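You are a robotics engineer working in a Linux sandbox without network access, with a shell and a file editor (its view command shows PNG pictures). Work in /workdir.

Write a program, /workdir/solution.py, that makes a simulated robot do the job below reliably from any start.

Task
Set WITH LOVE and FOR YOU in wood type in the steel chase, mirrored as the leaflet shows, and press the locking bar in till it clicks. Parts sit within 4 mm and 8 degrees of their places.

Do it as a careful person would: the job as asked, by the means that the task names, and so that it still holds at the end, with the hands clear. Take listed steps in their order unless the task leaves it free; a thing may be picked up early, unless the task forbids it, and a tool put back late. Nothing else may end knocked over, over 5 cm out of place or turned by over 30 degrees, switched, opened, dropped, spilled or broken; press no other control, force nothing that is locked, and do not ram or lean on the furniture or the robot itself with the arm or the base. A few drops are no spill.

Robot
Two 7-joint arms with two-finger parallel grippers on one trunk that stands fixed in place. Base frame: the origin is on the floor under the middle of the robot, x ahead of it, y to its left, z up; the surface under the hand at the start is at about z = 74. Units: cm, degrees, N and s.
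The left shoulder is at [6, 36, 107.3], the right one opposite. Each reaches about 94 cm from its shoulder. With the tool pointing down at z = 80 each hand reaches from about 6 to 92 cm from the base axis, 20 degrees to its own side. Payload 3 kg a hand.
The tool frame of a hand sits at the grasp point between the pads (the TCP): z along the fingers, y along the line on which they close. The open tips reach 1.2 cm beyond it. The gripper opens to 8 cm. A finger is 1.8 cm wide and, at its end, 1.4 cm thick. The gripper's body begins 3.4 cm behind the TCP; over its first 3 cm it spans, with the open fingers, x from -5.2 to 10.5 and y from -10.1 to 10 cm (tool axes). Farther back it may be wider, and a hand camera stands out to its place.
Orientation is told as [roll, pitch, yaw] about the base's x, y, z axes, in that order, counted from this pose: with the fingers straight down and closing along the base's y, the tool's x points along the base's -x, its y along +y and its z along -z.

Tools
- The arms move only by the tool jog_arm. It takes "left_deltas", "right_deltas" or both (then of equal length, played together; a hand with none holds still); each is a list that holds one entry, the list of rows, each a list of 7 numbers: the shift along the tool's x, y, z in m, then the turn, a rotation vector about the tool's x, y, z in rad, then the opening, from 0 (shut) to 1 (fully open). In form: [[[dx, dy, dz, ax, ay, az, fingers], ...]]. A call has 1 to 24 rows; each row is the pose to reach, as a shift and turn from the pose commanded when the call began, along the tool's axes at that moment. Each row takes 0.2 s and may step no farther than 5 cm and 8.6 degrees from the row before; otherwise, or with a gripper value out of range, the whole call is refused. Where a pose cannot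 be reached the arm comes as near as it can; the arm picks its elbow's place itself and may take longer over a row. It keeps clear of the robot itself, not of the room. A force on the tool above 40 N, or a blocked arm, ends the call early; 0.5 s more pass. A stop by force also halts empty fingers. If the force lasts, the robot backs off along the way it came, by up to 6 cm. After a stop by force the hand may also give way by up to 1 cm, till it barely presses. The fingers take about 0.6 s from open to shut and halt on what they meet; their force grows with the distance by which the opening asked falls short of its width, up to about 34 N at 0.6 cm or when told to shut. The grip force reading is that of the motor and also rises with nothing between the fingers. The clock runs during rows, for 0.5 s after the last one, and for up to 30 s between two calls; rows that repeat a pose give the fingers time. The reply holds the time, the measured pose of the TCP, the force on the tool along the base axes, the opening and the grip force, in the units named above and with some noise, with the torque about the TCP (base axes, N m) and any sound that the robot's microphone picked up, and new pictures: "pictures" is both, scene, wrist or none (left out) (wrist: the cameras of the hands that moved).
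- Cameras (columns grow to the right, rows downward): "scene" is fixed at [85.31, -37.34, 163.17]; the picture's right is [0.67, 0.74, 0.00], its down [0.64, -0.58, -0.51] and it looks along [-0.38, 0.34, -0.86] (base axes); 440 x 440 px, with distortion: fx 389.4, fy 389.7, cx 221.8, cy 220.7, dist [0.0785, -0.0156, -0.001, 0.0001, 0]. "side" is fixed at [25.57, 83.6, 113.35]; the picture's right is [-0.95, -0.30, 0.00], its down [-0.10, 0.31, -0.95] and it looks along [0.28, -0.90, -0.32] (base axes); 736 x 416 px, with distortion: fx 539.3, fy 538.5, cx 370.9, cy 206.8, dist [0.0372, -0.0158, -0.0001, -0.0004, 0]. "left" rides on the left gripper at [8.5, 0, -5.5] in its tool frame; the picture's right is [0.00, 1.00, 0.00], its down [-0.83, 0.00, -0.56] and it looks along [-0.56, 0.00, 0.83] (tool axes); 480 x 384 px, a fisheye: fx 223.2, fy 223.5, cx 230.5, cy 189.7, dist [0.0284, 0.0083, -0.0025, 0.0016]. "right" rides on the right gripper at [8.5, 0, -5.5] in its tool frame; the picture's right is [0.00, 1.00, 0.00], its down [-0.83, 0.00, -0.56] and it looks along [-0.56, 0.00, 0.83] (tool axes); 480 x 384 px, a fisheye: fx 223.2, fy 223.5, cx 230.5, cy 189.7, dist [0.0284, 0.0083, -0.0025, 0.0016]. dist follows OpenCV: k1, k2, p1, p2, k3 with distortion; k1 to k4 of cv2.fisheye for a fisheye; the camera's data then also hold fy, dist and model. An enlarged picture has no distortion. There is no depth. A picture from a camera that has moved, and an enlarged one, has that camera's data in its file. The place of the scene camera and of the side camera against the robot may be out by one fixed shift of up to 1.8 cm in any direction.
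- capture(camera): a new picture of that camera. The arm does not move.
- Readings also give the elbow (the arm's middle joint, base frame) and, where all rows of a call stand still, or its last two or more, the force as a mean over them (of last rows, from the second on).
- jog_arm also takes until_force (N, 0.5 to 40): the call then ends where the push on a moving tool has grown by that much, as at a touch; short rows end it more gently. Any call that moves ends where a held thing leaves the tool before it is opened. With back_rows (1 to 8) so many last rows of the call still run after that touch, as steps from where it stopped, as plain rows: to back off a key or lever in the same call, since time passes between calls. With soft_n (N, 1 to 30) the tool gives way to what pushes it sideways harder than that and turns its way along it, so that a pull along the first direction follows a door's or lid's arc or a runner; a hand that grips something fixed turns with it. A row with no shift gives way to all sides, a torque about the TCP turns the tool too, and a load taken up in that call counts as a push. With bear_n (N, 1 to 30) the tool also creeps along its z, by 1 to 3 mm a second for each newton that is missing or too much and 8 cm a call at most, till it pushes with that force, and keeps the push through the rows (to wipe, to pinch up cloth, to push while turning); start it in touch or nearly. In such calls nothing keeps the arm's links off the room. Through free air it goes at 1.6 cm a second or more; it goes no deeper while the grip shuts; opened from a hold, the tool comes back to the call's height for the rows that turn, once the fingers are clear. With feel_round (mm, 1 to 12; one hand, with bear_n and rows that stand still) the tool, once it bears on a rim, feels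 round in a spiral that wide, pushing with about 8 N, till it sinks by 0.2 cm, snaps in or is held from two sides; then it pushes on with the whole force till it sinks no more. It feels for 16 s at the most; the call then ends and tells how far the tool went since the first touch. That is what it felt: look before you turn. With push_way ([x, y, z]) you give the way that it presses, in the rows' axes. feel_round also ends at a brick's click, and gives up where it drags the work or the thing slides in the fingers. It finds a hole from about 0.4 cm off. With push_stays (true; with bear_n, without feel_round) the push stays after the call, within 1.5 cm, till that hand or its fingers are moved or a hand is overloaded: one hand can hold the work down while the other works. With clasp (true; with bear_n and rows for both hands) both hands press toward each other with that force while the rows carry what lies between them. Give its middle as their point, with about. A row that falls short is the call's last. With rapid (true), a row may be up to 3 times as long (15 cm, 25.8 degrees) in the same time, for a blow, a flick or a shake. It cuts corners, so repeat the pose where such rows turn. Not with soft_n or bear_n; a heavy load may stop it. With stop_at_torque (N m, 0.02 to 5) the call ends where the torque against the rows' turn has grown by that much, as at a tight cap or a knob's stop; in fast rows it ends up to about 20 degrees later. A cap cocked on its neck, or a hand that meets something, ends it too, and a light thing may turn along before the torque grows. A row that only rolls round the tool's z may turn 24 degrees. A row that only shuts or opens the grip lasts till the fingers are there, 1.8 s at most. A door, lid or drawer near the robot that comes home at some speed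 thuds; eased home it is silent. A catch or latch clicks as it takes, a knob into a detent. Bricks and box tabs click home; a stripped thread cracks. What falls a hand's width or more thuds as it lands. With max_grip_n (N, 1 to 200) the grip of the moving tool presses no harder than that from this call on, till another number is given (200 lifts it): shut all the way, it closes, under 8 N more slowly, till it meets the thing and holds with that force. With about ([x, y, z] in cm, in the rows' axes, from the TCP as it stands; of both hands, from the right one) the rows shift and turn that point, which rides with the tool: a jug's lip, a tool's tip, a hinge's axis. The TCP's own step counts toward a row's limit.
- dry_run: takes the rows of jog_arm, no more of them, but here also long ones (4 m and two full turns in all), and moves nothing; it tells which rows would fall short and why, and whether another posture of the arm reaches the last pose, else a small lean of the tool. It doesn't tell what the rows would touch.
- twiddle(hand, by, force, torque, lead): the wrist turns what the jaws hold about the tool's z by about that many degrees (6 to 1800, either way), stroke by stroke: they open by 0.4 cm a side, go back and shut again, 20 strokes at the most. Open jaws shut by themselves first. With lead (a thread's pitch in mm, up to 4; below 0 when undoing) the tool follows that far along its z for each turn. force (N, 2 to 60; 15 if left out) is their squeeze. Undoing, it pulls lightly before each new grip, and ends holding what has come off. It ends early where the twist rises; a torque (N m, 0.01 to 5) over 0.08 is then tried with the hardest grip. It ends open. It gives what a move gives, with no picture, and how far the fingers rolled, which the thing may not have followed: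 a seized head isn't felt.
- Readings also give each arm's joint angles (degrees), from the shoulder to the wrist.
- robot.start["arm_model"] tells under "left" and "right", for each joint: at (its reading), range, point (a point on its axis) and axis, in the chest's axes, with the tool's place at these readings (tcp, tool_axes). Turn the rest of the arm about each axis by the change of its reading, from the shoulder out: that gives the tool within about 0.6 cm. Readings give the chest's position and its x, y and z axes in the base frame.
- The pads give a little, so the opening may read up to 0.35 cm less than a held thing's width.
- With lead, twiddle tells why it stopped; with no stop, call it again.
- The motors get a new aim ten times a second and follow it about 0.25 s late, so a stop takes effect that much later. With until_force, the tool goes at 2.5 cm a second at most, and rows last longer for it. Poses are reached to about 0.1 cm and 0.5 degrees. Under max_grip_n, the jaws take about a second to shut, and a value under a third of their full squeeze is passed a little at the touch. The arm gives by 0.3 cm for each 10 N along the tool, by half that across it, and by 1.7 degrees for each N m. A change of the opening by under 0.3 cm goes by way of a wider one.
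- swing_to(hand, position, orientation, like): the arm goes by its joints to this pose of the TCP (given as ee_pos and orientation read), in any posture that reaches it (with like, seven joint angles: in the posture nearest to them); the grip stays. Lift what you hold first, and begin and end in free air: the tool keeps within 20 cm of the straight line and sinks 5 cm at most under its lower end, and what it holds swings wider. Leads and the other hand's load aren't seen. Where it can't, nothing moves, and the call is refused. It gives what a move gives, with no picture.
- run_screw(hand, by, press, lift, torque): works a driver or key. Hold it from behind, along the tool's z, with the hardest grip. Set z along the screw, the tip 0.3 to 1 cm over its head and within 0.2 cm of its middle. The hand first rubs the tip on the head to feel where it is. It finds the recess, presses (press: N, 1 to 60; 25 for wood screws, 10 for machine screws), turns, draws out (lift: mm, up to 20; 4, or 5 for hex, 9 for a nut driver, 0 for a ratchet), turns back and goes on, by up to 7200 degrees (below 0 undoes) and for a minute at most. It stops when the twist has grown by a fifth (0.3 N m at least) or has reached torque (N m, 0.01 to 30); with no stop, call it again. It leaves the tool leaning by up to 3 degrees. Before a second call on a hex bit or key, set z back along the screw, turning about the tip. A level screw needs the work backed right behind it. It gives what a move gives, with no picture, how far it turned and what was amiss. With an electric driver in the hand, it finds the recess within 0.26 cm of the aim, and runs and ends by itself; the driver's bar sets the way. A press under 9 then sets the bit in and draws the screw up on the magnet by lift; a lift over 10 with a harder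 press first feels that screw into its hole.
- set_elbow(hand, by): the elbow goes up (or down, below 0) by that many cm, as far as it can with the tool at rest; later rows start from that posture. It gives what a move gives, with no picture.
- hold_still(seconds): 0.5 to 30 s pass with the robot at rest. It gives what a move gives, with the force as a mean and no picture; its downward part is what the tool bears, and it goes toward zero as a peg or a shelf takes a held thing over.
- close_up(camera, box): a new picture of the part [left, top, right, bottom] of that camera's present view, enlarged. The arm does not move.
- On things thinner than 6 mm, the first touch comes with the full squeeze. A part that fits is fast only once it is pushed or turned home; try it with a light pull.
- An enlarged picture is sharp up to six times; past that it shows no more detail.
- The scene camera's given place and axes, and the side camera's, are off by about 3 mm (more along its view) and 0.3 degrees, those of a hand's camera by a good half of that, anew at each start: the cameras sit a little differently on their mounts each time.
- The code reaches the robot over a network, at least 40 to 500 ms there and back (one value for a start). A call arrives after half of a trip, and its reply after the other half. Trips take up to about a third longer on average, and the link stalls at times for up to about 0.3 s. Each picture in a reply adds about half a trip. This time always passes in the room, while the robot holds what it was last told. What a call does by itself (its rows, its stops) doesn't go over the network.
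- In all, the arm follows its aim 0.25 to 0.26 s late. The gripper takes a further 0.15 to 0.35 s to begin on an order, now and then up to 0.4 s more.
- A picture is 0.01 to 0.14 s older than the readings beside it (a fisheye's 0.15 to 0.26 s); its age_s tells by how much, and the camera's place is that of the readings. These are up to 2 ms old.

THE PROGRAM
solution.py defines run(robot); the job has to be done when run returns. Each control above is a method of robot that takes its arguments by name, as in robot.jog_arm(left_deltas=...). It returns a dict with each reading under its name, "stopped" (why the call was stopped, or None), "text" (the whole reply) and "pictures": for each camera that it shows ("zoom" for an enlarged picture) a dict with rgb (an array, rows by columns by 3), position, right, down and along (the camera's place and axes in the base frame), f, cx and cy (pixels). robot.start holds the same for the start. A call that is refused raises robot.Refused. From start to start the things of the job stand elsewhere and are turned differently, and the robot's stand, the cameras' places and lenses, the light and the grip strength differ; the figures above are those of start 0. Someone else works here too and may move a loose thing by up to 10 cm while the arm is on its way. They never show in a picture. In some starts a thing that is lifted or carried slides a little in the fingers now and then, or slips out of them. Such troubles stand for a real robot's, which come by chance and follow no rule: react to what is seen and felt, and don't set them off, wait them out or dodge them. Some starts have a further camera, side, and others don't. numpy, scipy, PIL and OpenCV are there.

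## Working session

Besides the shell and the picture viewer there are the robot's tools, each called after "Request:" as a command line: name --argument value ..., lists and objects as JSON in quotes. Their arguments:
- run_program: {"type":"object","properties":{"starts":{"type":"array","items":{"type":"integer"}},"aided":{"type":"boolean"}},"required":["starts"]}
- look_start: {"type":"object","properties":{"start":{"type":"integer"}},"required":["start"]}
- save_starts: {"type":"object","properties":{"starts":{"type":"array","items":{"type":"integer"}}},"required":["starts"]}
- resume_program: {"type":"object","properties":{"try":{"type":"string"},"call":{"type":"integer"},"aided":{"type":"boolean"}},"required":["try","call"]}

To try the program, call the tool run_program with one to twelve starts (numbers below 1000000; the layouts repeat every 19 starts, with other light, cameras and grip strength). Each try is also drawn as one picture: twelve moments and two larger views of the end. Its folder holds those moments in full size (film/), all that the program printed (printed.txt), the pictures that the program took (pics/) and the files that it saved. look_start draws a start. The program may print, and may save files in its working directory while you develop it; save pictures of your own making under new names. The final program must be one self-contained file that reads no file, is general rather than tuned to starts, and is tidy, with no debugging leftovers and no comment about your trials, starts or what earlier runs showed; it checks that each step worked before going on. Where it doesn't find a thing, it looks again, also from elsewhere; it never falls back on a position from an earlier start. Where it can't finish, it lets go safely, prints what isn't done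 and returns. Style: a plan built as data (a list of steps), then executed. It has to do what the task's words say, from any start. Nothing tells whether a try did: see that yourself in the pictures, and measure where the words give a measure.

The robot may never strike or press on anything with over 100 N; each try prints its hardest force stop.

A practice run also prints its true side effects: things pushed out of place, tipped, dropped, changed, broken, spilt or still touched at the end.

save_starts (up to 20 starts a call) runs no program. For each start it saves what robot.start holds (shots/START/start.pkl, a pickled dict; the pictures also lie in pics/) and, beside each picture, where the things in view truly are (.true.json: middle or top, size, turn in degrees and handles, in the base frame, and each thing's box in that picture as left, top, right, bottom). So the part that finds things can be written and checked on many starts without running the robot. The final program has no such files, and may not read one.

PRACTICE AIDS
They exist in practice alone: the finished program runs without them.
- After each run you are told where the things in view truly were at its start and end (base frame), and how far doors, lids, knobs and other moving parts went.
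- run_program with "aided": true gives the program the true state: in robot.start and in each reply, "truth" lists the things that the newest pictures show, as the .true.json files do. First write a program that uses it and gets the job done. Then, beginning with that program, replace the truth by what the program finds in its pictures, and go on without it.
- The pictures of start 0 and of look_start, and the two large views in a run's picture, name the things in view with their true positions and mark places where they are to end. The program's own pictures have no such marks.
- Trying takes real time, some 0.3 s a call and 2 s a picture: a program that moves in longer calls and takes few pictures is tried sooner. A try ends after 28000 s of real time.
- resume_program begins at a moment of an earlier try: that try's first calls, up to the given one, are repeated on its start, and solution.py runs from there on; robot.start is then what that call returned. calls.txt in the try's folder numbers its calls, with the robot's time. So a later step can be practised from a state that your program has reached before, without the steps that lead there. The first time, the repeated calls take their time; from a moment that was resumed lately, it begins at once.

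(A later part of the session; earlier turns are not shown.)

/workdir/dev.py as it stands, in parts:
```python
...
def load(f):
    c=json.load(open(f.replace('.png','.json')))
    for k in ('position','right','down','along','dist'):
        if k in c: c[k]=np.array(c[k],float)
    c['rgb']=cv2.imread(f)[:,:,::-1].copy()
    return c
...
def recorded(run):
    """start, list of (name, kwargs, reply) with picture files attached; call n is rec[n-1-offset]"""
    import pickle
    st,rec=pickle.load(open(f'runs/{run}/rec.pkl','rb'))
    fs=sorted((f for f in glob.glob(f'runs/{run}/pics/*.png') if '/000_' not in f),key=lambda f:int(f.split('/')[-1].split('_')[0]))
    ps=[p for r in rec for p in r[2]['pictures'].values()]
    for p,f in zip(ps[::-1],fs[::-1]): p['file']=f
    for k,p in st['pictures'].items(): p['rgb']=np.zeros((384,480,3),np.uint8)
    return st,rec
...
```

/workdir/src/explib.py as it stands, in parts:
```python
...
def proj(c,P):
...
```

Request:
run_program --starts '[410,411,412,413,414,415,416,417,418,419,420,421]'

```text
start 410: the program ran to its end; ended at 1187 s after 995 calls; force stops 0; side effects: none; picture: runs/035_start410/film.png
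truly, at the start (base frame, cm): spacing bar middle [47.9, -4.5, 75.5], turned -89.0 degrees; letter w block middle [37.4, 7.1, 75.2], turned -31.0 degrees; letter i block middle [48.5, -34.0, 76.1], turned 83.0 degrees; letter t block middle [60.3, -38.8, 75.3], turned -176.0 degrees; letter h block middle [49.5, 22.5, 76.1], turned -126.0 degrees; space block middle [40.7, -21.7, 75.9], turned -74.0 degrees; letter l block middle [53.8, -31.4, 76.1], turned -22.0 degrees; letter o block middle [66.1, 20.7, 76.1], turned -127.0 degrees; letter v block middle [70.0, -20.1, 75.2], turned 15.0 degrees; letter e block middle [37.9, -1.7, 75.2], turned 22.0 degrees; heart block middle [67.1, 6.8, 76.1], turned -162.0 degrees; letter f block middle [67.7, -29.0, 76.1], turned 147.0 degrees; letter o block middle [41.3, 30.6, 75.2], turned -105.0 degrees; letter r block middle [51.8, 31.1, 75.2], turned -159.0 degrees; space block middle [37.8, -26.6, 75.0], turned -143.0 degrees; letter y block middle [72.3, 23.8, 75.2], turned -121.0 degrees
truly, at the end (base frame, cm): spacing bar middle [57.3, -4.5, 75.8], turned -90.0 degrees; letter w block middle [59.4, -12.2, 76.4], turned -90.0 degrees; letter i block middle [59.4, -9.9, 76.4], turned 90.0 degrees; letter t block middle [59.4, -8.3, 76.4], turned -90.0 degrees; letter h block middle [59.4, -6.2, 76.4], turned -90.0 degrees; space block middle [55.2, -4.7, 76.2], turned 90.0 degrees; letter l block middle [59.4, -2.7, 76.4], turned -90.0 degrees; letter o block middle [55.2, -8.6, 76.4], turned 90.0 degrees; letter v block middle [59.4, 1.6, 76.4], turned -90.0 degrees; letter e block middle [59.4, 3.8, 76.4], turned -90.0 degrees; heart block middle [55.2, -12.7, 76.4], turned -90.0 degrees; letter f block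 middle [55.2, -10.7, 76.4], turned -90.0 degrees; letter o block middle [55.2, -0.8, 76.4], turned -90.0 degrees; letter r block middle [55.2, -6.4, 76.4], turned -90.0 degrees; space block middle [59.4, -4.4, 76.2], turned -90.0 degrees; letter y block middle [55.2, -2.9, 76.4], turned -90.0 degrees
The catch does not hold the locking bar; it is pressed in again.
Both lines are set and locked.

start 411: the program ran to its end; ended at 1941 s after 1425 calls; force stops 0; side effects: none; picture: runs/035_start411/film.png
truly, at the start (base frame, cm): spacing bar middle [47.7, 7.5, 75.5], turned 101.0 degrees; letter w block middle [58.7, 37.2, 75.2], turned -151.0 degrees; letter i block middle [37.3, 2.3, 75.2], turned -56.0 degrees; letter t block middle [50.3, -15.6, 76.1], turned 133.0 degrees; letter h block middle [71.4, 26.2, 75.1], turned 6.0 degrees; space block middle [35.9, -2.0, 75.0], turned 0.0 degrees; letter l block middle [67.6, -17.4, 76.1], turned 135.0 degrees; letter o block middle [70.4, 8.3, 75.2], turned 179.0 degrees; letter v block middle [64.1, -24.4, 76.1], turned 50.0 degrees; letter e block middle [70.7, 4.4, 75.2], turned 80.0 degrees; heart block middle [62.8, -36.8, 75.2], turned 31.0 degrees; letter f block middle [70.6, -5.5, 74.9], turned 46.0 degrees; letter o block middle [37.8, 13.8, 75.2], turned -179.0 degrees; letter r block middle [36.9, 21.7, 75.2], turned 162.0 degrees; space block middle [70.4, -11.7, 75.0], turned 51.0 degrees; letter y block middle [40.9, 26.4, 76.1], turned 35.0 degrees
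truly, at the end (base frame, cm): spacing bar middle [57.3, 0.4, 75.8], turned 90.0 degrees; letter w block middle [59.4, -7.2, 76.4], turned -90.0 degrees; letter i block middle [59.4, -4.9, 76.4], turned 90.0 degrees; letter t block middle [59.4, -3.3, 76.4], turned -90.0 degrees; letter h block middle [59.4, -1.2, 76.4], turned -90.0 degrees; space block middle [59.4, 0.6, 76.2], turned 90.0 degrees; letter l block middle [59.4, 2.3, 76.4], turned -90.0 degrees; letter o block middle [55.2, 4.1, 76.4], turned -90.0 degrees; letter v block middle [59.4, 6.6, 76.4], turned -90.0 degrees; letter e block middle [59.4, 8.7, 76.4], turned -90.0 degrees; heart block middle [55.2, 8.7, 76.4], turned -90.0 degrees; letter f block middle [55.2, -5.7, 76.4], turned -90.0 degrees; letter o block middle [55.2, -3.7, 76.4], turned -90.0 degrees; letter r block middle [55.2, -1.5, 76.4], turned -90.0 degrees; space block middle [55.3, 0.2, 76.2], turned 90.0 degrees; letter y block middle [55.3, 2.0, 76.4], turned -90.0 degrees
Trouble: the U has slid in the fingers.
Both lines are set and locked.

start 412: the program ran to its end; ended at 1278 s after 1044 calls; force stops 0; side effects: none; picture: runs/035_start412/film.png
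truly, at the start (base frame, cm): spacing bar middle [47.9, -4.5, 75.5], turned -89.0 degrees; letter w block middle [45.4, 21.7, 76.1], turned -136.0 degrees; letter i block middle [61.8, -28.5, 76.1], turned 14.0 degrees; letter t block middle [58.3, -33.2, 76.1], turned 106.0 degrees; letter h block middle [38.0, 27.5, 75.2], turned -147.0 degrees; space block middle [41.6, -40.0, 75.0], turned -36.0 degrees; letter l block middle [70.0, -34.0, 75.2], turned 14.0 degrees; letter o block middle [70.5, 0.5, 75.2], turned 41.0 degrees; letter v block middle [53.3, -21.0, 76.1], turned -24.0 degrees; letter e block middle [50.1, 30.1, 75.2], turned 55.0 degrees; heart block middle [48.6, -17.5, 76.1], turned 76.0 degrees; letter f block middle [45.3, -22.3, 76.1], turned -124.0 degrees; letter o block middle [61.4, 12.3, 76.1], turned -84.0 degrees; letter r block middle [70.9, 22.5, 75.2], turned 122.0 degrees; space block middle [36.1, -33.7, 75.0], turned -76.0 degrees; letter y block middle [37.8, 14.3, 75.2], turned -172.0 degrees
truly, at the end (base frame, cm): spacing bar middle [57.2, -4.5, 75.8], turned -90.0 degrees; letter w block middle [59.3, -12.2, 76.4], turned -90.0 degrees; letter i block middle [59.3, -10.0, 76.4], turned 90.0 degrees; letter t block middle [59.3, -8.3, 76.4], turned -90.0 degrees; letter h block middle [59.3, -6.2, 76.4], turned -90.0 degrees; space block middle [55.1, -4.7, 76.2], turned 90.0 degrees; letter l block middle [59.3, -2.7, 76.4], turned -90.0 degrees; letter o block middle [55.1, -0.8, 76.4], turned -90.0 degrees; letter v block middle [59.3, 1.5, 76.4], turned -90.0 degrees; letter e block middle [59.3, 3.6, 76.4], turned -90.0 degrees; heart block middle [55.1, 3.7, 76.4], turned -91.0 degrees; letter f block middle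 [55.1, -10.8, 76.4], turned -90.0 degrees; letter o block middle [55.1, -8.7, 76.4], turned -90.0 degrees; letter r block middle [55.1, -6.6, 76.4], turned -90.0 degrees; space block middle [59.3, -4.4, 76.2], turned 90.0 degrees; letter y block middle [55.0, -2.9, 76.4], turned -90.0 degrees
Trouble: the fingers met something on the way to the spacing bar.
Trouble: the spacing bar is not where it was.
Both lines are set and locked.

start 413: the program ran to its end; ended at 1683 s after 1279 calls; force stops 0; side effects: none; picture: runs/035_start413/film.png
truly, at the start (base frame, cm): spacing bar middle [42.9, 0.5, 75.5], turned -89.0 degrees; letter w block middle [33.2, 19.4, 75.2], turned -5.0 degrees; letter i block middle [61.9, 5.7, 76.1], turned 109.0 degrees; letter t block middle [56.4, -37.1, 75.2], turned 158.0 degrees; letter h block middle [47.4, 34.3, 75.1], turned -119.0 degrees; space block middle [38.4, -34.0, 75.0], turned -25.0 degrees; letter l block middle [44.0, -28.7, 76.1], turned 39.0 degrees; letter o block middle [66.3, 26.7, 75.2], turned 153.0 degrees; letter v block middle [69.3, -25.4, 75.2], turned 175.0 degrees; letter e block middle [66.4, -9.4, 75.3], turned -106.0 degrees; heart block middle [32.8, -9.1, 75.2], turned 20.0 degrees; letter f block middle [31.6, 7.7, 75.2], turned 12.0 degrees; letter o block middle [31.5, 0.5, 75.2], turned 108.0 degrees; letter r block middle [36.1, 27.4, 76.1], turned -120.0 degrees; space block middle [39.3, -12.8, 75.9], turned -96.0 degrees; letter y block middle [55.3, 15.2, 76.1], turned -2.0 degrees
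truly, at the end (base frame, cm): spacing bar middle [52.3, 0.5, 75.8], turned -90.0 degrees; letter w block middle [54.4, -7.1, 76.4], turned -90.0 degrees; letter i block middle [54.4, -4.8, 76.4], turned 90.0 degrees; letter t block middle [54.4, -3.2, 76.4], turned -90.0 degrees; letter h block middle [54.4, -1.1, 76.4], turned -90.0 degrees; space block middle [50.1, 0.2, 76.2], turned 90.0 degrees; letter l block middle [54.4, 2.4, 76.4], turned -90.0 degrees; letter o block middle [50.1, -3.7, 76.4], turned 90.0 degrees; letter v block middle [54.4, 6.7, 76.4], turned -90.0 degrees; letter e block middle [54.4, 8.9, 76.4], turned -90.0 degrees; heart block middle [50.2, 8.6, 76.4], turned -90.0 degrees; letter f block middle [50.2, -5.7, 76.4], turned -90.0 degrees; letter o block middle [50.2, 4.1, 76.4], turned 90.0 degrees; letter r block middle [50.1, -1.5, 76.4], turned -90.0 degrees; space block middle [54.4, 0.7, 76.2], turned -90.0 degrees; letter y block middle [50.2, 2.0, 76.4], turned -90.0 degrees
Trouble: the I has slid in the fingers.
Trouble: the E slipped out of the fingers.
Trouble: the F slipped out of the fingers.
Both lines are set and locked.

start 414: the program ran to its end; ended at 1259 s after 957 calls; force stops 0; side effects: none; picture: runs/035_start414/film.png
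truly, at the start (base frame, cm): spacing bar middle [41.9, -11.2, 75.5], turned -89.0 degrees; letter w block middle [60.1, 22.1, 76.1], turned -45.0 degrees; letter i block middle [64.9, -16.5, 74.6], turned -49.0 degrees; letter t block middle [55.5, -38.3, 75.0], turned 104.0 degrees; letter h block middle [43.4, 23.3, 76.1], turned -24.0 degrees; space block middle [39.2, -26.5, 75.9], turned 125.0 degrees; letter l block middle [45.4, -40.9, 75.2], turned 9.0 degrees; letter o block middle [65.4, 12.3, 75.2], turned -118.0 degrees; letter v block middle [31.6, -18.8, 75.2], turned -65.0 degrees; letter e block middle [44.9, 12.6, 76.1], turned 8.0 degrees; heart block middle [36.3, -39.8, 75.2], turned -140.0 degrees; letter f block middle [74.5, -30.6, 75.2], turned 78.0 degrees; letter o block middle [39.7, 31.6, 75.2], turned -90.0 degrees; letter r block middle [54.3, 11.5, 76.1], turned 68.0 degrees; space block middle [39.2, -32.7, 75.9], turned 59.0 degrees; letter y block middle [44.3, 31.3, 75.2], turned -171.0 degrees
truly, at the end (base frame, cm): spacing bar middle [52.3, -4.5, 75.8], turned -90.0 degrees; letter w block middle [54.4, -12.1, 76.4], turned -90.0 degrees; letter i block middle [54.4, -9.9, 76.4], turned 90.0 degrees; letter t block middle [54.4, -8.2, 76.4], turned -90.0 degrees; letter h block middle [54.5, -6.1, 76.4], turned -90.0 degrees; space block middle [54.5, -4.3, 76.2], turned 90.0 degrees; letter l block middle [54.5, -2.6, 76.4], turned -90.0 degrees; letter o block middle [50.2, -0.7, 76.4], turned -90.0 degrees; letter v block middle [54.5, 1.7, 76.4], turned -90.0 degrees; letter e block middle [54.5, 3.9, 76.4], turned -90.0 degrees; heart block middle [50.2, 3.8, 76.4], turned -90.0 degrees; letter f block middle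 [50.2, -10.7, 76.4], turned -90.0 degrees; letter o block middle [50.2, -8.5, 76.4], turned -90.0 degrees; letter r block middle [50.1, -6.3, 76.4], turned -90.0 degrees; space block middle [50.1, -4.6, 76.2], turned 90.0 degrees; letter y block middle [50.1, -2.8, 76.4], turned -90.0 degrees
Both lines are set and locked.

start 415: the program ran to its end; ended at 1248 s after 1009 calls; force stops 0; side effects: none; picture: runs/035_start415/film.png
truly, at the start (base frame, cm): spacing bar middle [40.2, -2.3, 75.5], turned 89.0 degrees; letter w block middle [52.7, -14.5, 76.1], turned 176.0 degrees; letter i block middle [34.8, -19.5, 76.1], turned -96.0 degrees; letter t block middle [34.6, -34.1, 75.2], turned -100.0 degrees; letter h block middle [60.7, 12.4, 75.2], turned -51.0 degrees; space block middle [55.1, -24.5, 75.9], turned 162.0 degrees; letter l block middle [48.7, -28.0, 76.1], turned -132.0 degrees; letter o block middle [57.4, -0.4, 76.1], turned -152.0 degrees; letter v block middle [54.6, -36.0, 75.2], turned -123.0 degrees; letter e block middle [31.5, 26.9, 76.1], turned -68.0 degrees; heart block middle [28.4, -11.1, 75.2], turned -44.0 degrees; letter f block middle [27.4, -16.3, 75.2], turned -152.0 degrees; letter o block middle [40.6, 36.9, 75.2], turned -148.0 degrees; letter r block middle [57.0, 28.3, 76.1], turned -113.0 degrees; space block middle [61.5, -21.7, 75.0], turned 3.0 degrees; letter y block middle [62.7, 26.5, 75.2], turned 48.0 degrees
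truly, at the end (base frame, cm): spacing bar middle [47.3, 0.4, 75.8], turned 90.0 degrees; letter w block middle [49.4, -7.1, 76.4], turned -90.0 degrees; letter i block middle [49.4, -4.9, 76.4], turned -90.0 degrees; letter t block middle [49.4, -3.2, 76.4], turned -90.0 degrees; letter h block middle [49.4, -1.1, 76.4], turned -90.0 degrees; space block middle [49.4, 0.7, 76.2], turned -90.0 degrees; letter l block middle [49.4, 2.4, 76.4], turned -90.0 degrees; letter o block middle [49.4, 4.5, 76.4], turned -90.0 degrees; letter v block middle [49.4, 6.7, 76.4], turned -90.0 degrees; letter e block middle [49.4, 8.8, 76.4], turned -90.0 degrees; heart block middle [45.2, 8.7, 76.4], turned -90.0 degrees; letter f block middle [45.2, -5.7, 76.4], turned -90.0 degrees; letter o block middle [45.3, 4.2, 76.4], turned -90.0 degrees; letter r block middle [45.2, -1.5, 76.4], turned -90.0 degrees; space block middle [45.2, 0.3, 76.2], turned 90.0 degrees; letter y block middle [45.2, 2.0, 76.4], turned -90.0 degrees
Trouble: the Y slipped out of the fingers.
The catch does not hold the locking bar; it is pressed in again.
Both lines are set and locked.

start 416: the program ran to its end; ended at 1750 s after 1030 calls; force stops 0; side effects: none; picture: runs/035_start416/film.png
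truly, at the start (base frame, cm): spacing bar middle [37.9, 0.5, 75.5], turned -89.0 degrees; letter w block middle [61.0, 3.2, 75.3], turned -110.0 degrees; letter i block middle [26.6, -23.0, 75.2], turned -158.0 degrees; letter t block middle [41.1, -22.8, 76.1], turned -57.0 degrees; letter h block middle [28.1, 9.1, 75.2], turned -65.0 degrees; space block middle [36.5, -33.3, 75.0], turned 44.0 degrees; letter l block middle [28.9, -34.3, 75.2], turned 25.0 degrees; letter o block middle [51.5, 37.8, 75.2], turned -59.0 degrees; letter v block middle [52.3, -27.4, 76.1], turned 37.0 degrees; letter e block middle [32.4, -12.4, 76.1], turned -146.0 degrees; heart block middle [36.3, -19.3, 76.1], turned -126.0 degrees; letter f block middle [26.8, -12.0, 75.2], turned 129.0 degrees; letter o block middle [57.8, 11.3, 76.1], turned -123.0 degrees; letter r block middle [37.9, 28.0, 76.1], turned 36.0 degrees; space block middle [28.1, -0.4, 75.0], turned -99.0 degrees; letter y block middle [54.7, 24.3, 76.1], turned 106.0 degrees
truly, at the end (base frame, cm): spacing bar middle [47.3, 0.5, 75.8], turned -90.0 degrees; letter w block middle [49.4, -7.2, 76.4], turned -90.0 degrees; letter i block middle [49.4, -4.9, 76.4], turned -90.0 degrees; letter t block middle [49.4, -3.3, 76.4], turned -90.0 degrees; letter h block middle [49.4, -1.2, 76.4], turned -90.0 degrees; space block middle [49.4, 0.6, 76.2], turned 90.0 degrees; letter l block middle [49.4, 2.3, 76.4], turned -90.0 degrees; letter o block middle [49.3, 4.4, 76.4], turned -90.0 degrees; letter v block middle [49.3, 6.6, 76.4], turned -90.0 degrees; letter e block middle [49.3, 8.7, 76.4], turned -90.0 degrees; heart block middle [45.2, -7.7, 76.4], turned -90.0 degrees; letter f block middle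 [45.2, -5.7, 76.4], turned -90.0 degrees; letter o block middle [45.2, 4.2, 76.4], turned -90.0 degrees; letter r block middle [45.2, -1.5, 76.4], turned -90.0 degrees; space block middle [45.2, 0.3, 76.2], turned 90.0 degrees; letter y block middle [45.1, 2.0, 76.4], turned -90.0 degrees
Both lines are set and locked.

start 417: the program ran to its end; ended at 997 s after 792 calls; force stops 0; side effects: none; picture: runs/035_start417/film.png
truly, at the start (base frame, cm): spacing bar middle [49.5, 15.9, 75.5], turned -6.0 degrees; letter w block middle [48.8, 26.1, 76.1], turned -92.0 degrees; letter i block middle [38.7, -14.9, 76.1], turned 164.0 degrees; letter t block middle [65.2, -12.4, 75.2], turned -119.0 degrees; letter h block middle [51.4, 37.0, 75.2], turned -16.0 degrees; space block middle [31.8, -2.3, 75.0], turned 119.0 degrees; letter l block middle [49.7, -28.3, 76.1], turned -31.0 degrees; letter o block middle [31.6, 26.8, 75.2], turned 162.0 degrees; letter v block middle [48.5, -35.9, 75.2], turned 85.0 degrees; letter e block middle [33.4, 21.4, 75.2], turned -27.0 degrees; heart block middle [47.1, -23.2, 76.1], turned -106.0 degrees; letter f block middle [62.6, -35.5, 75.2], turned -60.0 degrees; letter o block middle [65.9, 16.6, 75.2], turned -96.0 degrees; letter r block middle [66.4, 25.3, 75.2], turned 34.0 degrees; space block middle [36.8, -30.2, 75.9], turned -143.0 degrees; letter y block middle [33.5, 15.4, 75.2], turned -110.0 degrees
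truly, at the end (base frame, cm): spacing bar middle [52.4, 0.5, 75.8], turned -90.0 degrees; letter w block middle [48.8, 26.1, 76.1], turned -92.0 degrees; letter i block middle [38.7, -14.9, 76.1], turned 164.0 degrees; letter t block middle [65.2, -12.4, 75.2], turned -119.0 degrees; letter h block middle [51.4, 37.0, 75.2], turned -16.0 degrees; space block middle [31.8, -2.3, 75.0], turned 119.0 degrees; letter l block middle [49.7, -28.3, 76.1], turned -31.0 degrees; letter o block middle [31.6, 26.8, 75.2], turned 162.0 degrees; letter v block middle [48.5, -35.9, 75.2], turned 85.0 degrees; letter e block middle [33.4, 21.4, 75.2], turned -27.0 degrees; heart block middle [47.1, -23.2, 76.1], turned -106.0 degrees; letter f block middle [62.6, -35.5, 75.2], turned -60.0 degrees; letter o block middle [65.9, 16.6, 75.2], turned -96.0 degrees; letter r block middle [66.4, 25.3, 75.2], turned 34.0 degrees; space block middle [36.8, -30.2, 75.9], turned -143.0 degrees; letter y block middle [33.5, 15.4, 75.2], turned -110.0 degrees
Trouble: the fingers did not get hold of the spacing bar.
Trouble: no W was found.
Trouble: no W was found.
Trouble: no W was found.
Trouble: no W was found.
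Trouble: no W was found.
Trouble: no W was found.
Trouble: no W was found.
Not in place: W, I, T, H, space, L, O, V, E, heart, F, O, R, space, Y, O, U, heart, locking bar.

start 418: the program ran to its end; ended at 1818 s after 1263 calls; force stops 0; side effects: none; picture: runs/035_start418/film.png
truly, at the start (base frame, cm): spacing bar middle [52.9, 0.5, 75.5], turned -89.0 degrees; letter w block middle [58.0, 15.4, 76.1], turned -18.0 degrees; letter i block middle [75.6, 1.2, 74.6], turned 73.0 degrees; letter t block middle [63.9, -36.2, 75.2], turned 170.0 degrees; letter h block middle [43.9, 12.5, 75.6], turned 82.0 degrees; space block middle [64.5, -32.9, 74.7], turned -150.0 degrees; letter l block middle [45.6, -15.3, 76.1], turned 113.0 degrees; letter o block middle [51.9, 36.3, 75.2], turned -180.0 degrees; letter v block middle [53.3, -32.3, 75.2], turned 10.0 degrees; letter e block middle [41.8, -2.9, 75.2], turned -118.0 degrees; heart block middle [69.9, -21.0, 76.1], turned -51.0 degrees; letter f block middle [41.5, -10.6, 75.2], turned 56.0 degrees; letter o block middle [61.5, 26.7, 76.1], turned 82.0 degrees; letter r block middle [43.2, 24.6, 75.2], turned -40.0 degrees; space block middle [75.7, -1.7, 75.0], turned 177.0 degrees; letter y block middle [41.7, 7.1, 75.2], turned -62.0 degrees
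truly, at the end (base frame, cm): spacing bar middle [62.2, 0.6, 75.8], turned -90.0 degrees; letter w block middle [64.3, -7.1, 76.4], turned -90.0 degrees; letter i block middle [64.3, -4.8, 76.4], turned -90.0 degrees; letter t block middle [64.3, -3.2, 76.4], turned -90.0 degrees; letter h block middle [64.3, -1.1, 76.4], turned -90.0 degrees; space block middle [60.2, 0.4, 76.2], turned -90.0 degrees; letter l block middle [64.3, 2.4, 76.4], turned -90.0 degrees; letter o block middle [60.2, -3.5, 76.4], turned -90.0 degrees; letter v block middle [64.3, 6.6, 76.4], turned -90.0 degrees; letter e block middle [64.3, 8.8, 76.4], turned -90.0 degrees; heart block middle [60.2, -7.6, 76.4], turned -90.0 degrees; letter f block middle [60.1, -5.6, 76.4], turned -90.0 degrees; letter o block middle [64.3, 4.4, 76.4], turned 90.0 degrees; letter r block middle [60.2, -1.4, 76.4], turned -90.0 degrees; space block middle [64.3, 0.7, 76.2], turned 90.0 degrees; letter y block middle [60.2, 2.1, 76.4], turned -90.0 degrees
Trouble: the V is not where it was.
Both lines are set and locked.

start 419: the program ran to its end; ended at 1759 s after 1160 calls; force stops 0; side effects: none; picture: runs/035_start419/film.png
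truly, at the start (base frame, cm): spacing bar middle [27.2, -8.0, 74.6], turned -99.0 degrees; letter w block middle [36.1, 11.8, 76.1], turned 74.0 degrees; letter i block middle [56.7, -33.6, 76.1], turned 173.0 degrees; letter t block middle [51.6, -40.4, 76.1], turned 169.0 degrees; letter h block middle [59.7, -1.6, 75.2], turned -10.0 degrees; space block middle [37.0, -0.8, 75.9], turned 102.0 degrees; letter l block middle [42.0, -45.5, 75.2], turned -70.0 degrees; letter o block middle [53.8, 18.0, 76.1], turned 163.0 degrees; letter v block middle [28.0, -21.8, 75.2], turned -165.0 degrees; letter e block middle [39.5, -12.4, 76.1], turned 147.0 degrees; heart block middle [39.9, -39.4, 76.1], turned 89.0 degrees; letter f block middle [54.4, -29.5, 76.1], turned 72.0 degrees; letter o block middle [61.6, 16.9, 75.2], turned 65.0 degrees; letter r block middle [48.3, 9.4, 76.1], turned 127.0 degrees; space block middle [61.9, -34.7, 75.0], turned -64.0 degrees; letter y block middle [54.3, 8.7, 76.1], turned 83.0 degrees
truly, at the end (base frame, cm): spacing bar middle [47.3, -9.5, 75.8], turned -90.0 degrees; letter w block middle [49.3, -17.2, 76.4], turned -90.0 degrees; letter i block middle [49.3, -14.9, 76.4], turned -90.0 degrees; letter t block middle [49.3, -13.3, 76.4], turned -90.0 degrees; letter h block middle [49.3, -11.2, 76.4], turned -90.0 degrees; space block middle [49.3, -9.3, 76.2], turned 90.0 degrees; letter l block middle [49.3, -7.6, 76.4], turned -90.0 degrees; letter o block middle [45.1, -13.7, 76.4], turned 90.0 degrees; letter v block middle [49.3, -3.3, 76.4], turned -90.0 degrees; letter e block middle [49.3, -1.1, 76.4], turned -90.0 degrees; heart block middle [45.2, -17.7, 76.4], turned -90.0 degrees; letter f block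 middle [45.1, -15.7, 76.4], turned -90.0 degrees; letter o block middle [45.2, -5.7, 76.4], turned 90.0 degrees; letter r block middle [45.1, -11.5, 76.4], turned -90.0 degrees; space block middle [45.1, -9.6, 76.2], turned 90.0 degrees; letter y block middle [45.1, -7.8, 76.4], turned -90.0 degrees
Trouble: the fingers did not get hold of the space.
The catch does not hold the locking bar; it is pressed in again.
Both lines are set and locked.

start 420: the program ran to its end; ended at 1486 s after 1091 calls; force stops 0; side effects: none; picture: runs/035_start420/film.png
truly, at the start (base frame, cm): spacing bar middle [42.9, -4.5, 75.5], turned -89.0 degrees; letter w block middle [58.6, 23.7, 76.1], turned 118.0 degrees; letter i block middle [32.7, -3.0, 75.2], turned -9.0 degrees; letter t block middle [62.4, -32.8, 76.1], turned 137.0 degrees; letter h block middle [46.2, 27.6, 75.7], turned 43.0 degrees; space block middle [35.7, 10.2, 75.9], turned -6.0 degrees; letter l block middle [38.2, -3.8, 76.1], turned 135.0 degrees; letter o block middle [40.3, 28.9, 75.1], turned -22.0 degrees; letter v block middle [31.6, -23.6, 75.2], turned -22.0 degrees; letter e block middle [32.5, -10.4, 75.3], turned 101.0 degrees; heart block middle [36.6, -20.1, 76.1], turned -45.0 degrees; letter f block middle [33.8, -38.1, 75.2], turned 67.0 degrees; letter o block middle [43.1, -19.3, 76.1], turned -5.0 degrees; letter r block middle [56.5, 33.3, 75.2], turned 119.0 degrees; space block middle [56.0, -35.1, 75.9], turned -115.0 degrees; letter y block middle [49.0, 15.6, 76.1], turned 96.0 degrees
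truly, at the end (base frame, cm): spacing bar middle [52.3, -4.4, 75.8], turned -90.0 degrees; letter w block middle [54.4, -12.1, 76.4], turned -90.0 degrees; letter i block middle [54.4, -9.9, 76.4], turned 90.0 degrees; letter t block middle [54.4, -8.2, 76.4], turned -90.0 degrees; letter h block middle [54.4, -6.1, 76.4], turned -90.0 degrees; space block middle [54.4, -4.2, 76.2], turned 90.0 degrees; letter l block middle [54.4, -2.6, 76.4], turned -90.0 degrees; letter o block middle [50.1, -8.6, 76.4], turned 90.0 degrees; letter v block middle [54.4, 1.7, 76.4], turned -90.0 degrees; letter e block middle [54.4, 3.9, 76.4], turned -90.0 degrees; heart block middle [50.2, -12.7, 76.4], turned -90.0 degrees; letter f block middle [50.2, -10.7, 76.4], turned -90.0 degrees; letter o block middle [54.4, -0.5, 76.4], turned -90.0 degrees; letter r block middle [50.2, -6.4, 76.4], turned -90.0 degrees; space block middle [50.1, -4.6, 76.2], turned -90.0 degrees; letter y block middle [50.1, -2.8, 76.4], turned -90.0 degrees
Both lines are set and locked.

start 421: the program ran to its end; ended at 1503 s after 1211 calls; force stops 0; side effects: none; picture: runs/035_start421/film.png
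truly, at the start (base frame, cm): spacing bar middle [37.9, 0.5, 75.5], turned -89.0 degrees; letter w block middle [30.5, -3.9, 76.1], turned -64.0 degrees; letter i block middle [32.8, -22.4, 76.1], turned -38.0 degrees; letter t block middle [62.7, -29.3, 75.2], turned 139.0 degrees; letter h block middle [41.8, 20.3, 76.1], turned -12.0 degrees; space block middle [59.8, 0.8, 75.0], turned -166.0 degrees; letter l block middle [52.2, -35.9, 75.2], turned 117.0 degrees; letter o block middle [27.9, 13.6, 75.2], turned 6.0 degrees; letter v block middle [31.0, -18.0, 76.1], turned -161.0 degrees; letter e block middle [57.8, 8.7, 76.1], turned 88.0 degrees; heart block middle [26.8, -23.2, 75.2], turned -77.0 degrees; letter f block middle [54.6, -22.2, 76.1], turned -50.0 degrees; letter o block middle [47.6, 22.6, 76.1], turned 22.0 degrees; letter r block middle [34.8, 26.9, 76.1], turned 49.0 degrees; space block middle [39.9, -16.4, 75.9], turned -165.0 degrees; letter y block middle [62.3, 28.1, 75.2], turned 145.0 degrees
truly, at the end (base frame, cm): spacing bar middle [47.3, 0.5, 75.8], turned -90.0 degrees; letter w block middle [49.3, -7.2, 76.4], turned -90.0 degrees; letter i block middle [49.3, -5.0, 76.4], turned -90.0 degrees; letter t block middle [49.3, -3.3, 76.4], turned -90.0 degrees; letter h block middle [49.3, -1.2, 76.4], turned -90.0 degrees; space block middle [45.1, 0.2, 76.2], turned 90.0 degrees; letter l block middle [49.3, 2.2, 76.4], turned -90.0 degrees; letter o block middle [45.2, -3.7, 76.4], turned 90.0 degrees; letter v block middle [49.3, 6.5, 76.4], turned -90.0 degrees; letter e block middle [49.4, 8.6, 76.4], turned -90.0 degrees; heart block middle [45.1, 8.6, 76.4], turned -90.0 degrees; letter f block middle [45.2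, -5.7, 76.4], turned -90.0 degrees; letter o block middle [49.3, 4.3, 76.4], turned 90.0 degrees; letter r block middle [45.2, -1.5, 76.4], turned -90.0 degrees; space block middle [49.3, 0.6, 76.2], turned -90.0 degrees; letter y block middle [45.2, 2.0, 76.4], turned -90.0 degrees
Trouble: the spacing bar slipped out of the fingers.
Trouble: the spacing bar slipped out of the fingers.
Trouble: the I slipped out of the fingers.
Both lines are set and locked.
```

```bash
cd /workdir; ls runs/035_start417/pics | grep png | sort -n | head -90 | tr '\n' ' '; cat > t88.py <<'EOF'
from dev import *
run=sys.argv[1]; P=np.array(eval(sys.argv[2]),float); lo,hi=int(sys.argv[3]),int(sys.argv[4])
fs=sorted((f for f in glob.glob(f'runs/{run}/pics/*.png') if '/000_' not in f),key=lambda f:int(f.split('/')[-1].split('_')[0]))
ims=[]
for f in fs:
    n=int(f.split('/')[-1].split('_')[0])
    if not lo<=n<=hi: continue
    c=load(f); u=proj(c,P[None])[0]; H,W=c['rgb'].shape[:2]
    if 0<u[0]<W and 0<u[1]<H and (P-c['position'])@c['along']>0:
        im=c['rgb'][:,:,::-1].copy(); cv2.circle(im,tuple(u.astype(int)),int(3*c['f']/np.linalg.norm(P-c['position'])),(0,0,255),1); s=400
        k=s/max(H,W); im=cv2.resize(im,None,fx=k,fy=k,interpolation=cv2.INTER_AREA); o=np.zeros((s,s,3),np.uint8); o[:im.shape[0],:im.shape[1]]=im; cv2.putText(o,f.split('/')[-1],(3,14),0,0.5,(0,255,255),1); ims.append(o)
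print(len(ims)); ims=ims[:12]
while len(ims)%4: ims.append(ims[0]*0)
cv2.imwrite('w/a.png',np.vstack([np.hstack(ims[i:i+4]) for i in range(0,len(ims),4)]))
EOF
python3 t88.py 035_start417 48.8,26.1,76.1 50 150
```

```text
000_left.png 000_right.png 000_scene.png 000_side.png 003_right.png 006_right.png 009_right.png 010_zoom.png 014_zoom.png 018_zoom.png 021_zoom.png 025_zoom.png 031_left.png 032_zoom.png 036_zoom.png 040_zoom.png 043_zoom.png 047_zoom.png 057_left.png 058_zoom.png 060_zoom.png 061_zoom.png 062_zoom.png 063_zoom.png 064_zoom.png 068_left.png 069_zoom.png 070_zoom.png 071_zoom.png 072_zoom.png 073_zoom.png 074_zoom.png 078_left.png 079_zoom.png 080_zoom.png 081_zoom.png 082_zoom.png 088_right.png 089_zoom.png 090_zoom.png 091_zoom.png 093_zoom.png 094_zoom.png 095_zoom.png 098_right.png 099_zoom.png 101_zoom.png 102_zoom.png 103_zoom.png 104_zoom.png 105_zoom.png 108_right.png 110_zoom.png 111_zoom.png 112_zoom.png 113_zoom.png 114_zoom.png 115_zoom.png 116_zoom.png 117_zoom.png 128_zoom.png 129_zoom.png 130_zoom.png 149_right.png 150_zoom.png 153_zoom.png 157_zoom.png 160_zoom.png 163_zoom.png 169_left.png 170_zoom.png 173_zoom.png 177_zoom.png 180_zoom.png 183_zoom.png 188_left.png 189_zoom.png 192_left.png 195_left.png 201_right.png 204_right.png 208_right.png 217_zoom.png 218_zoom.png 219_zoom.png 233_zoom.png 234_zoom.png 245_zoom.png 246_zoom.png 247_zoom.png 12
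```

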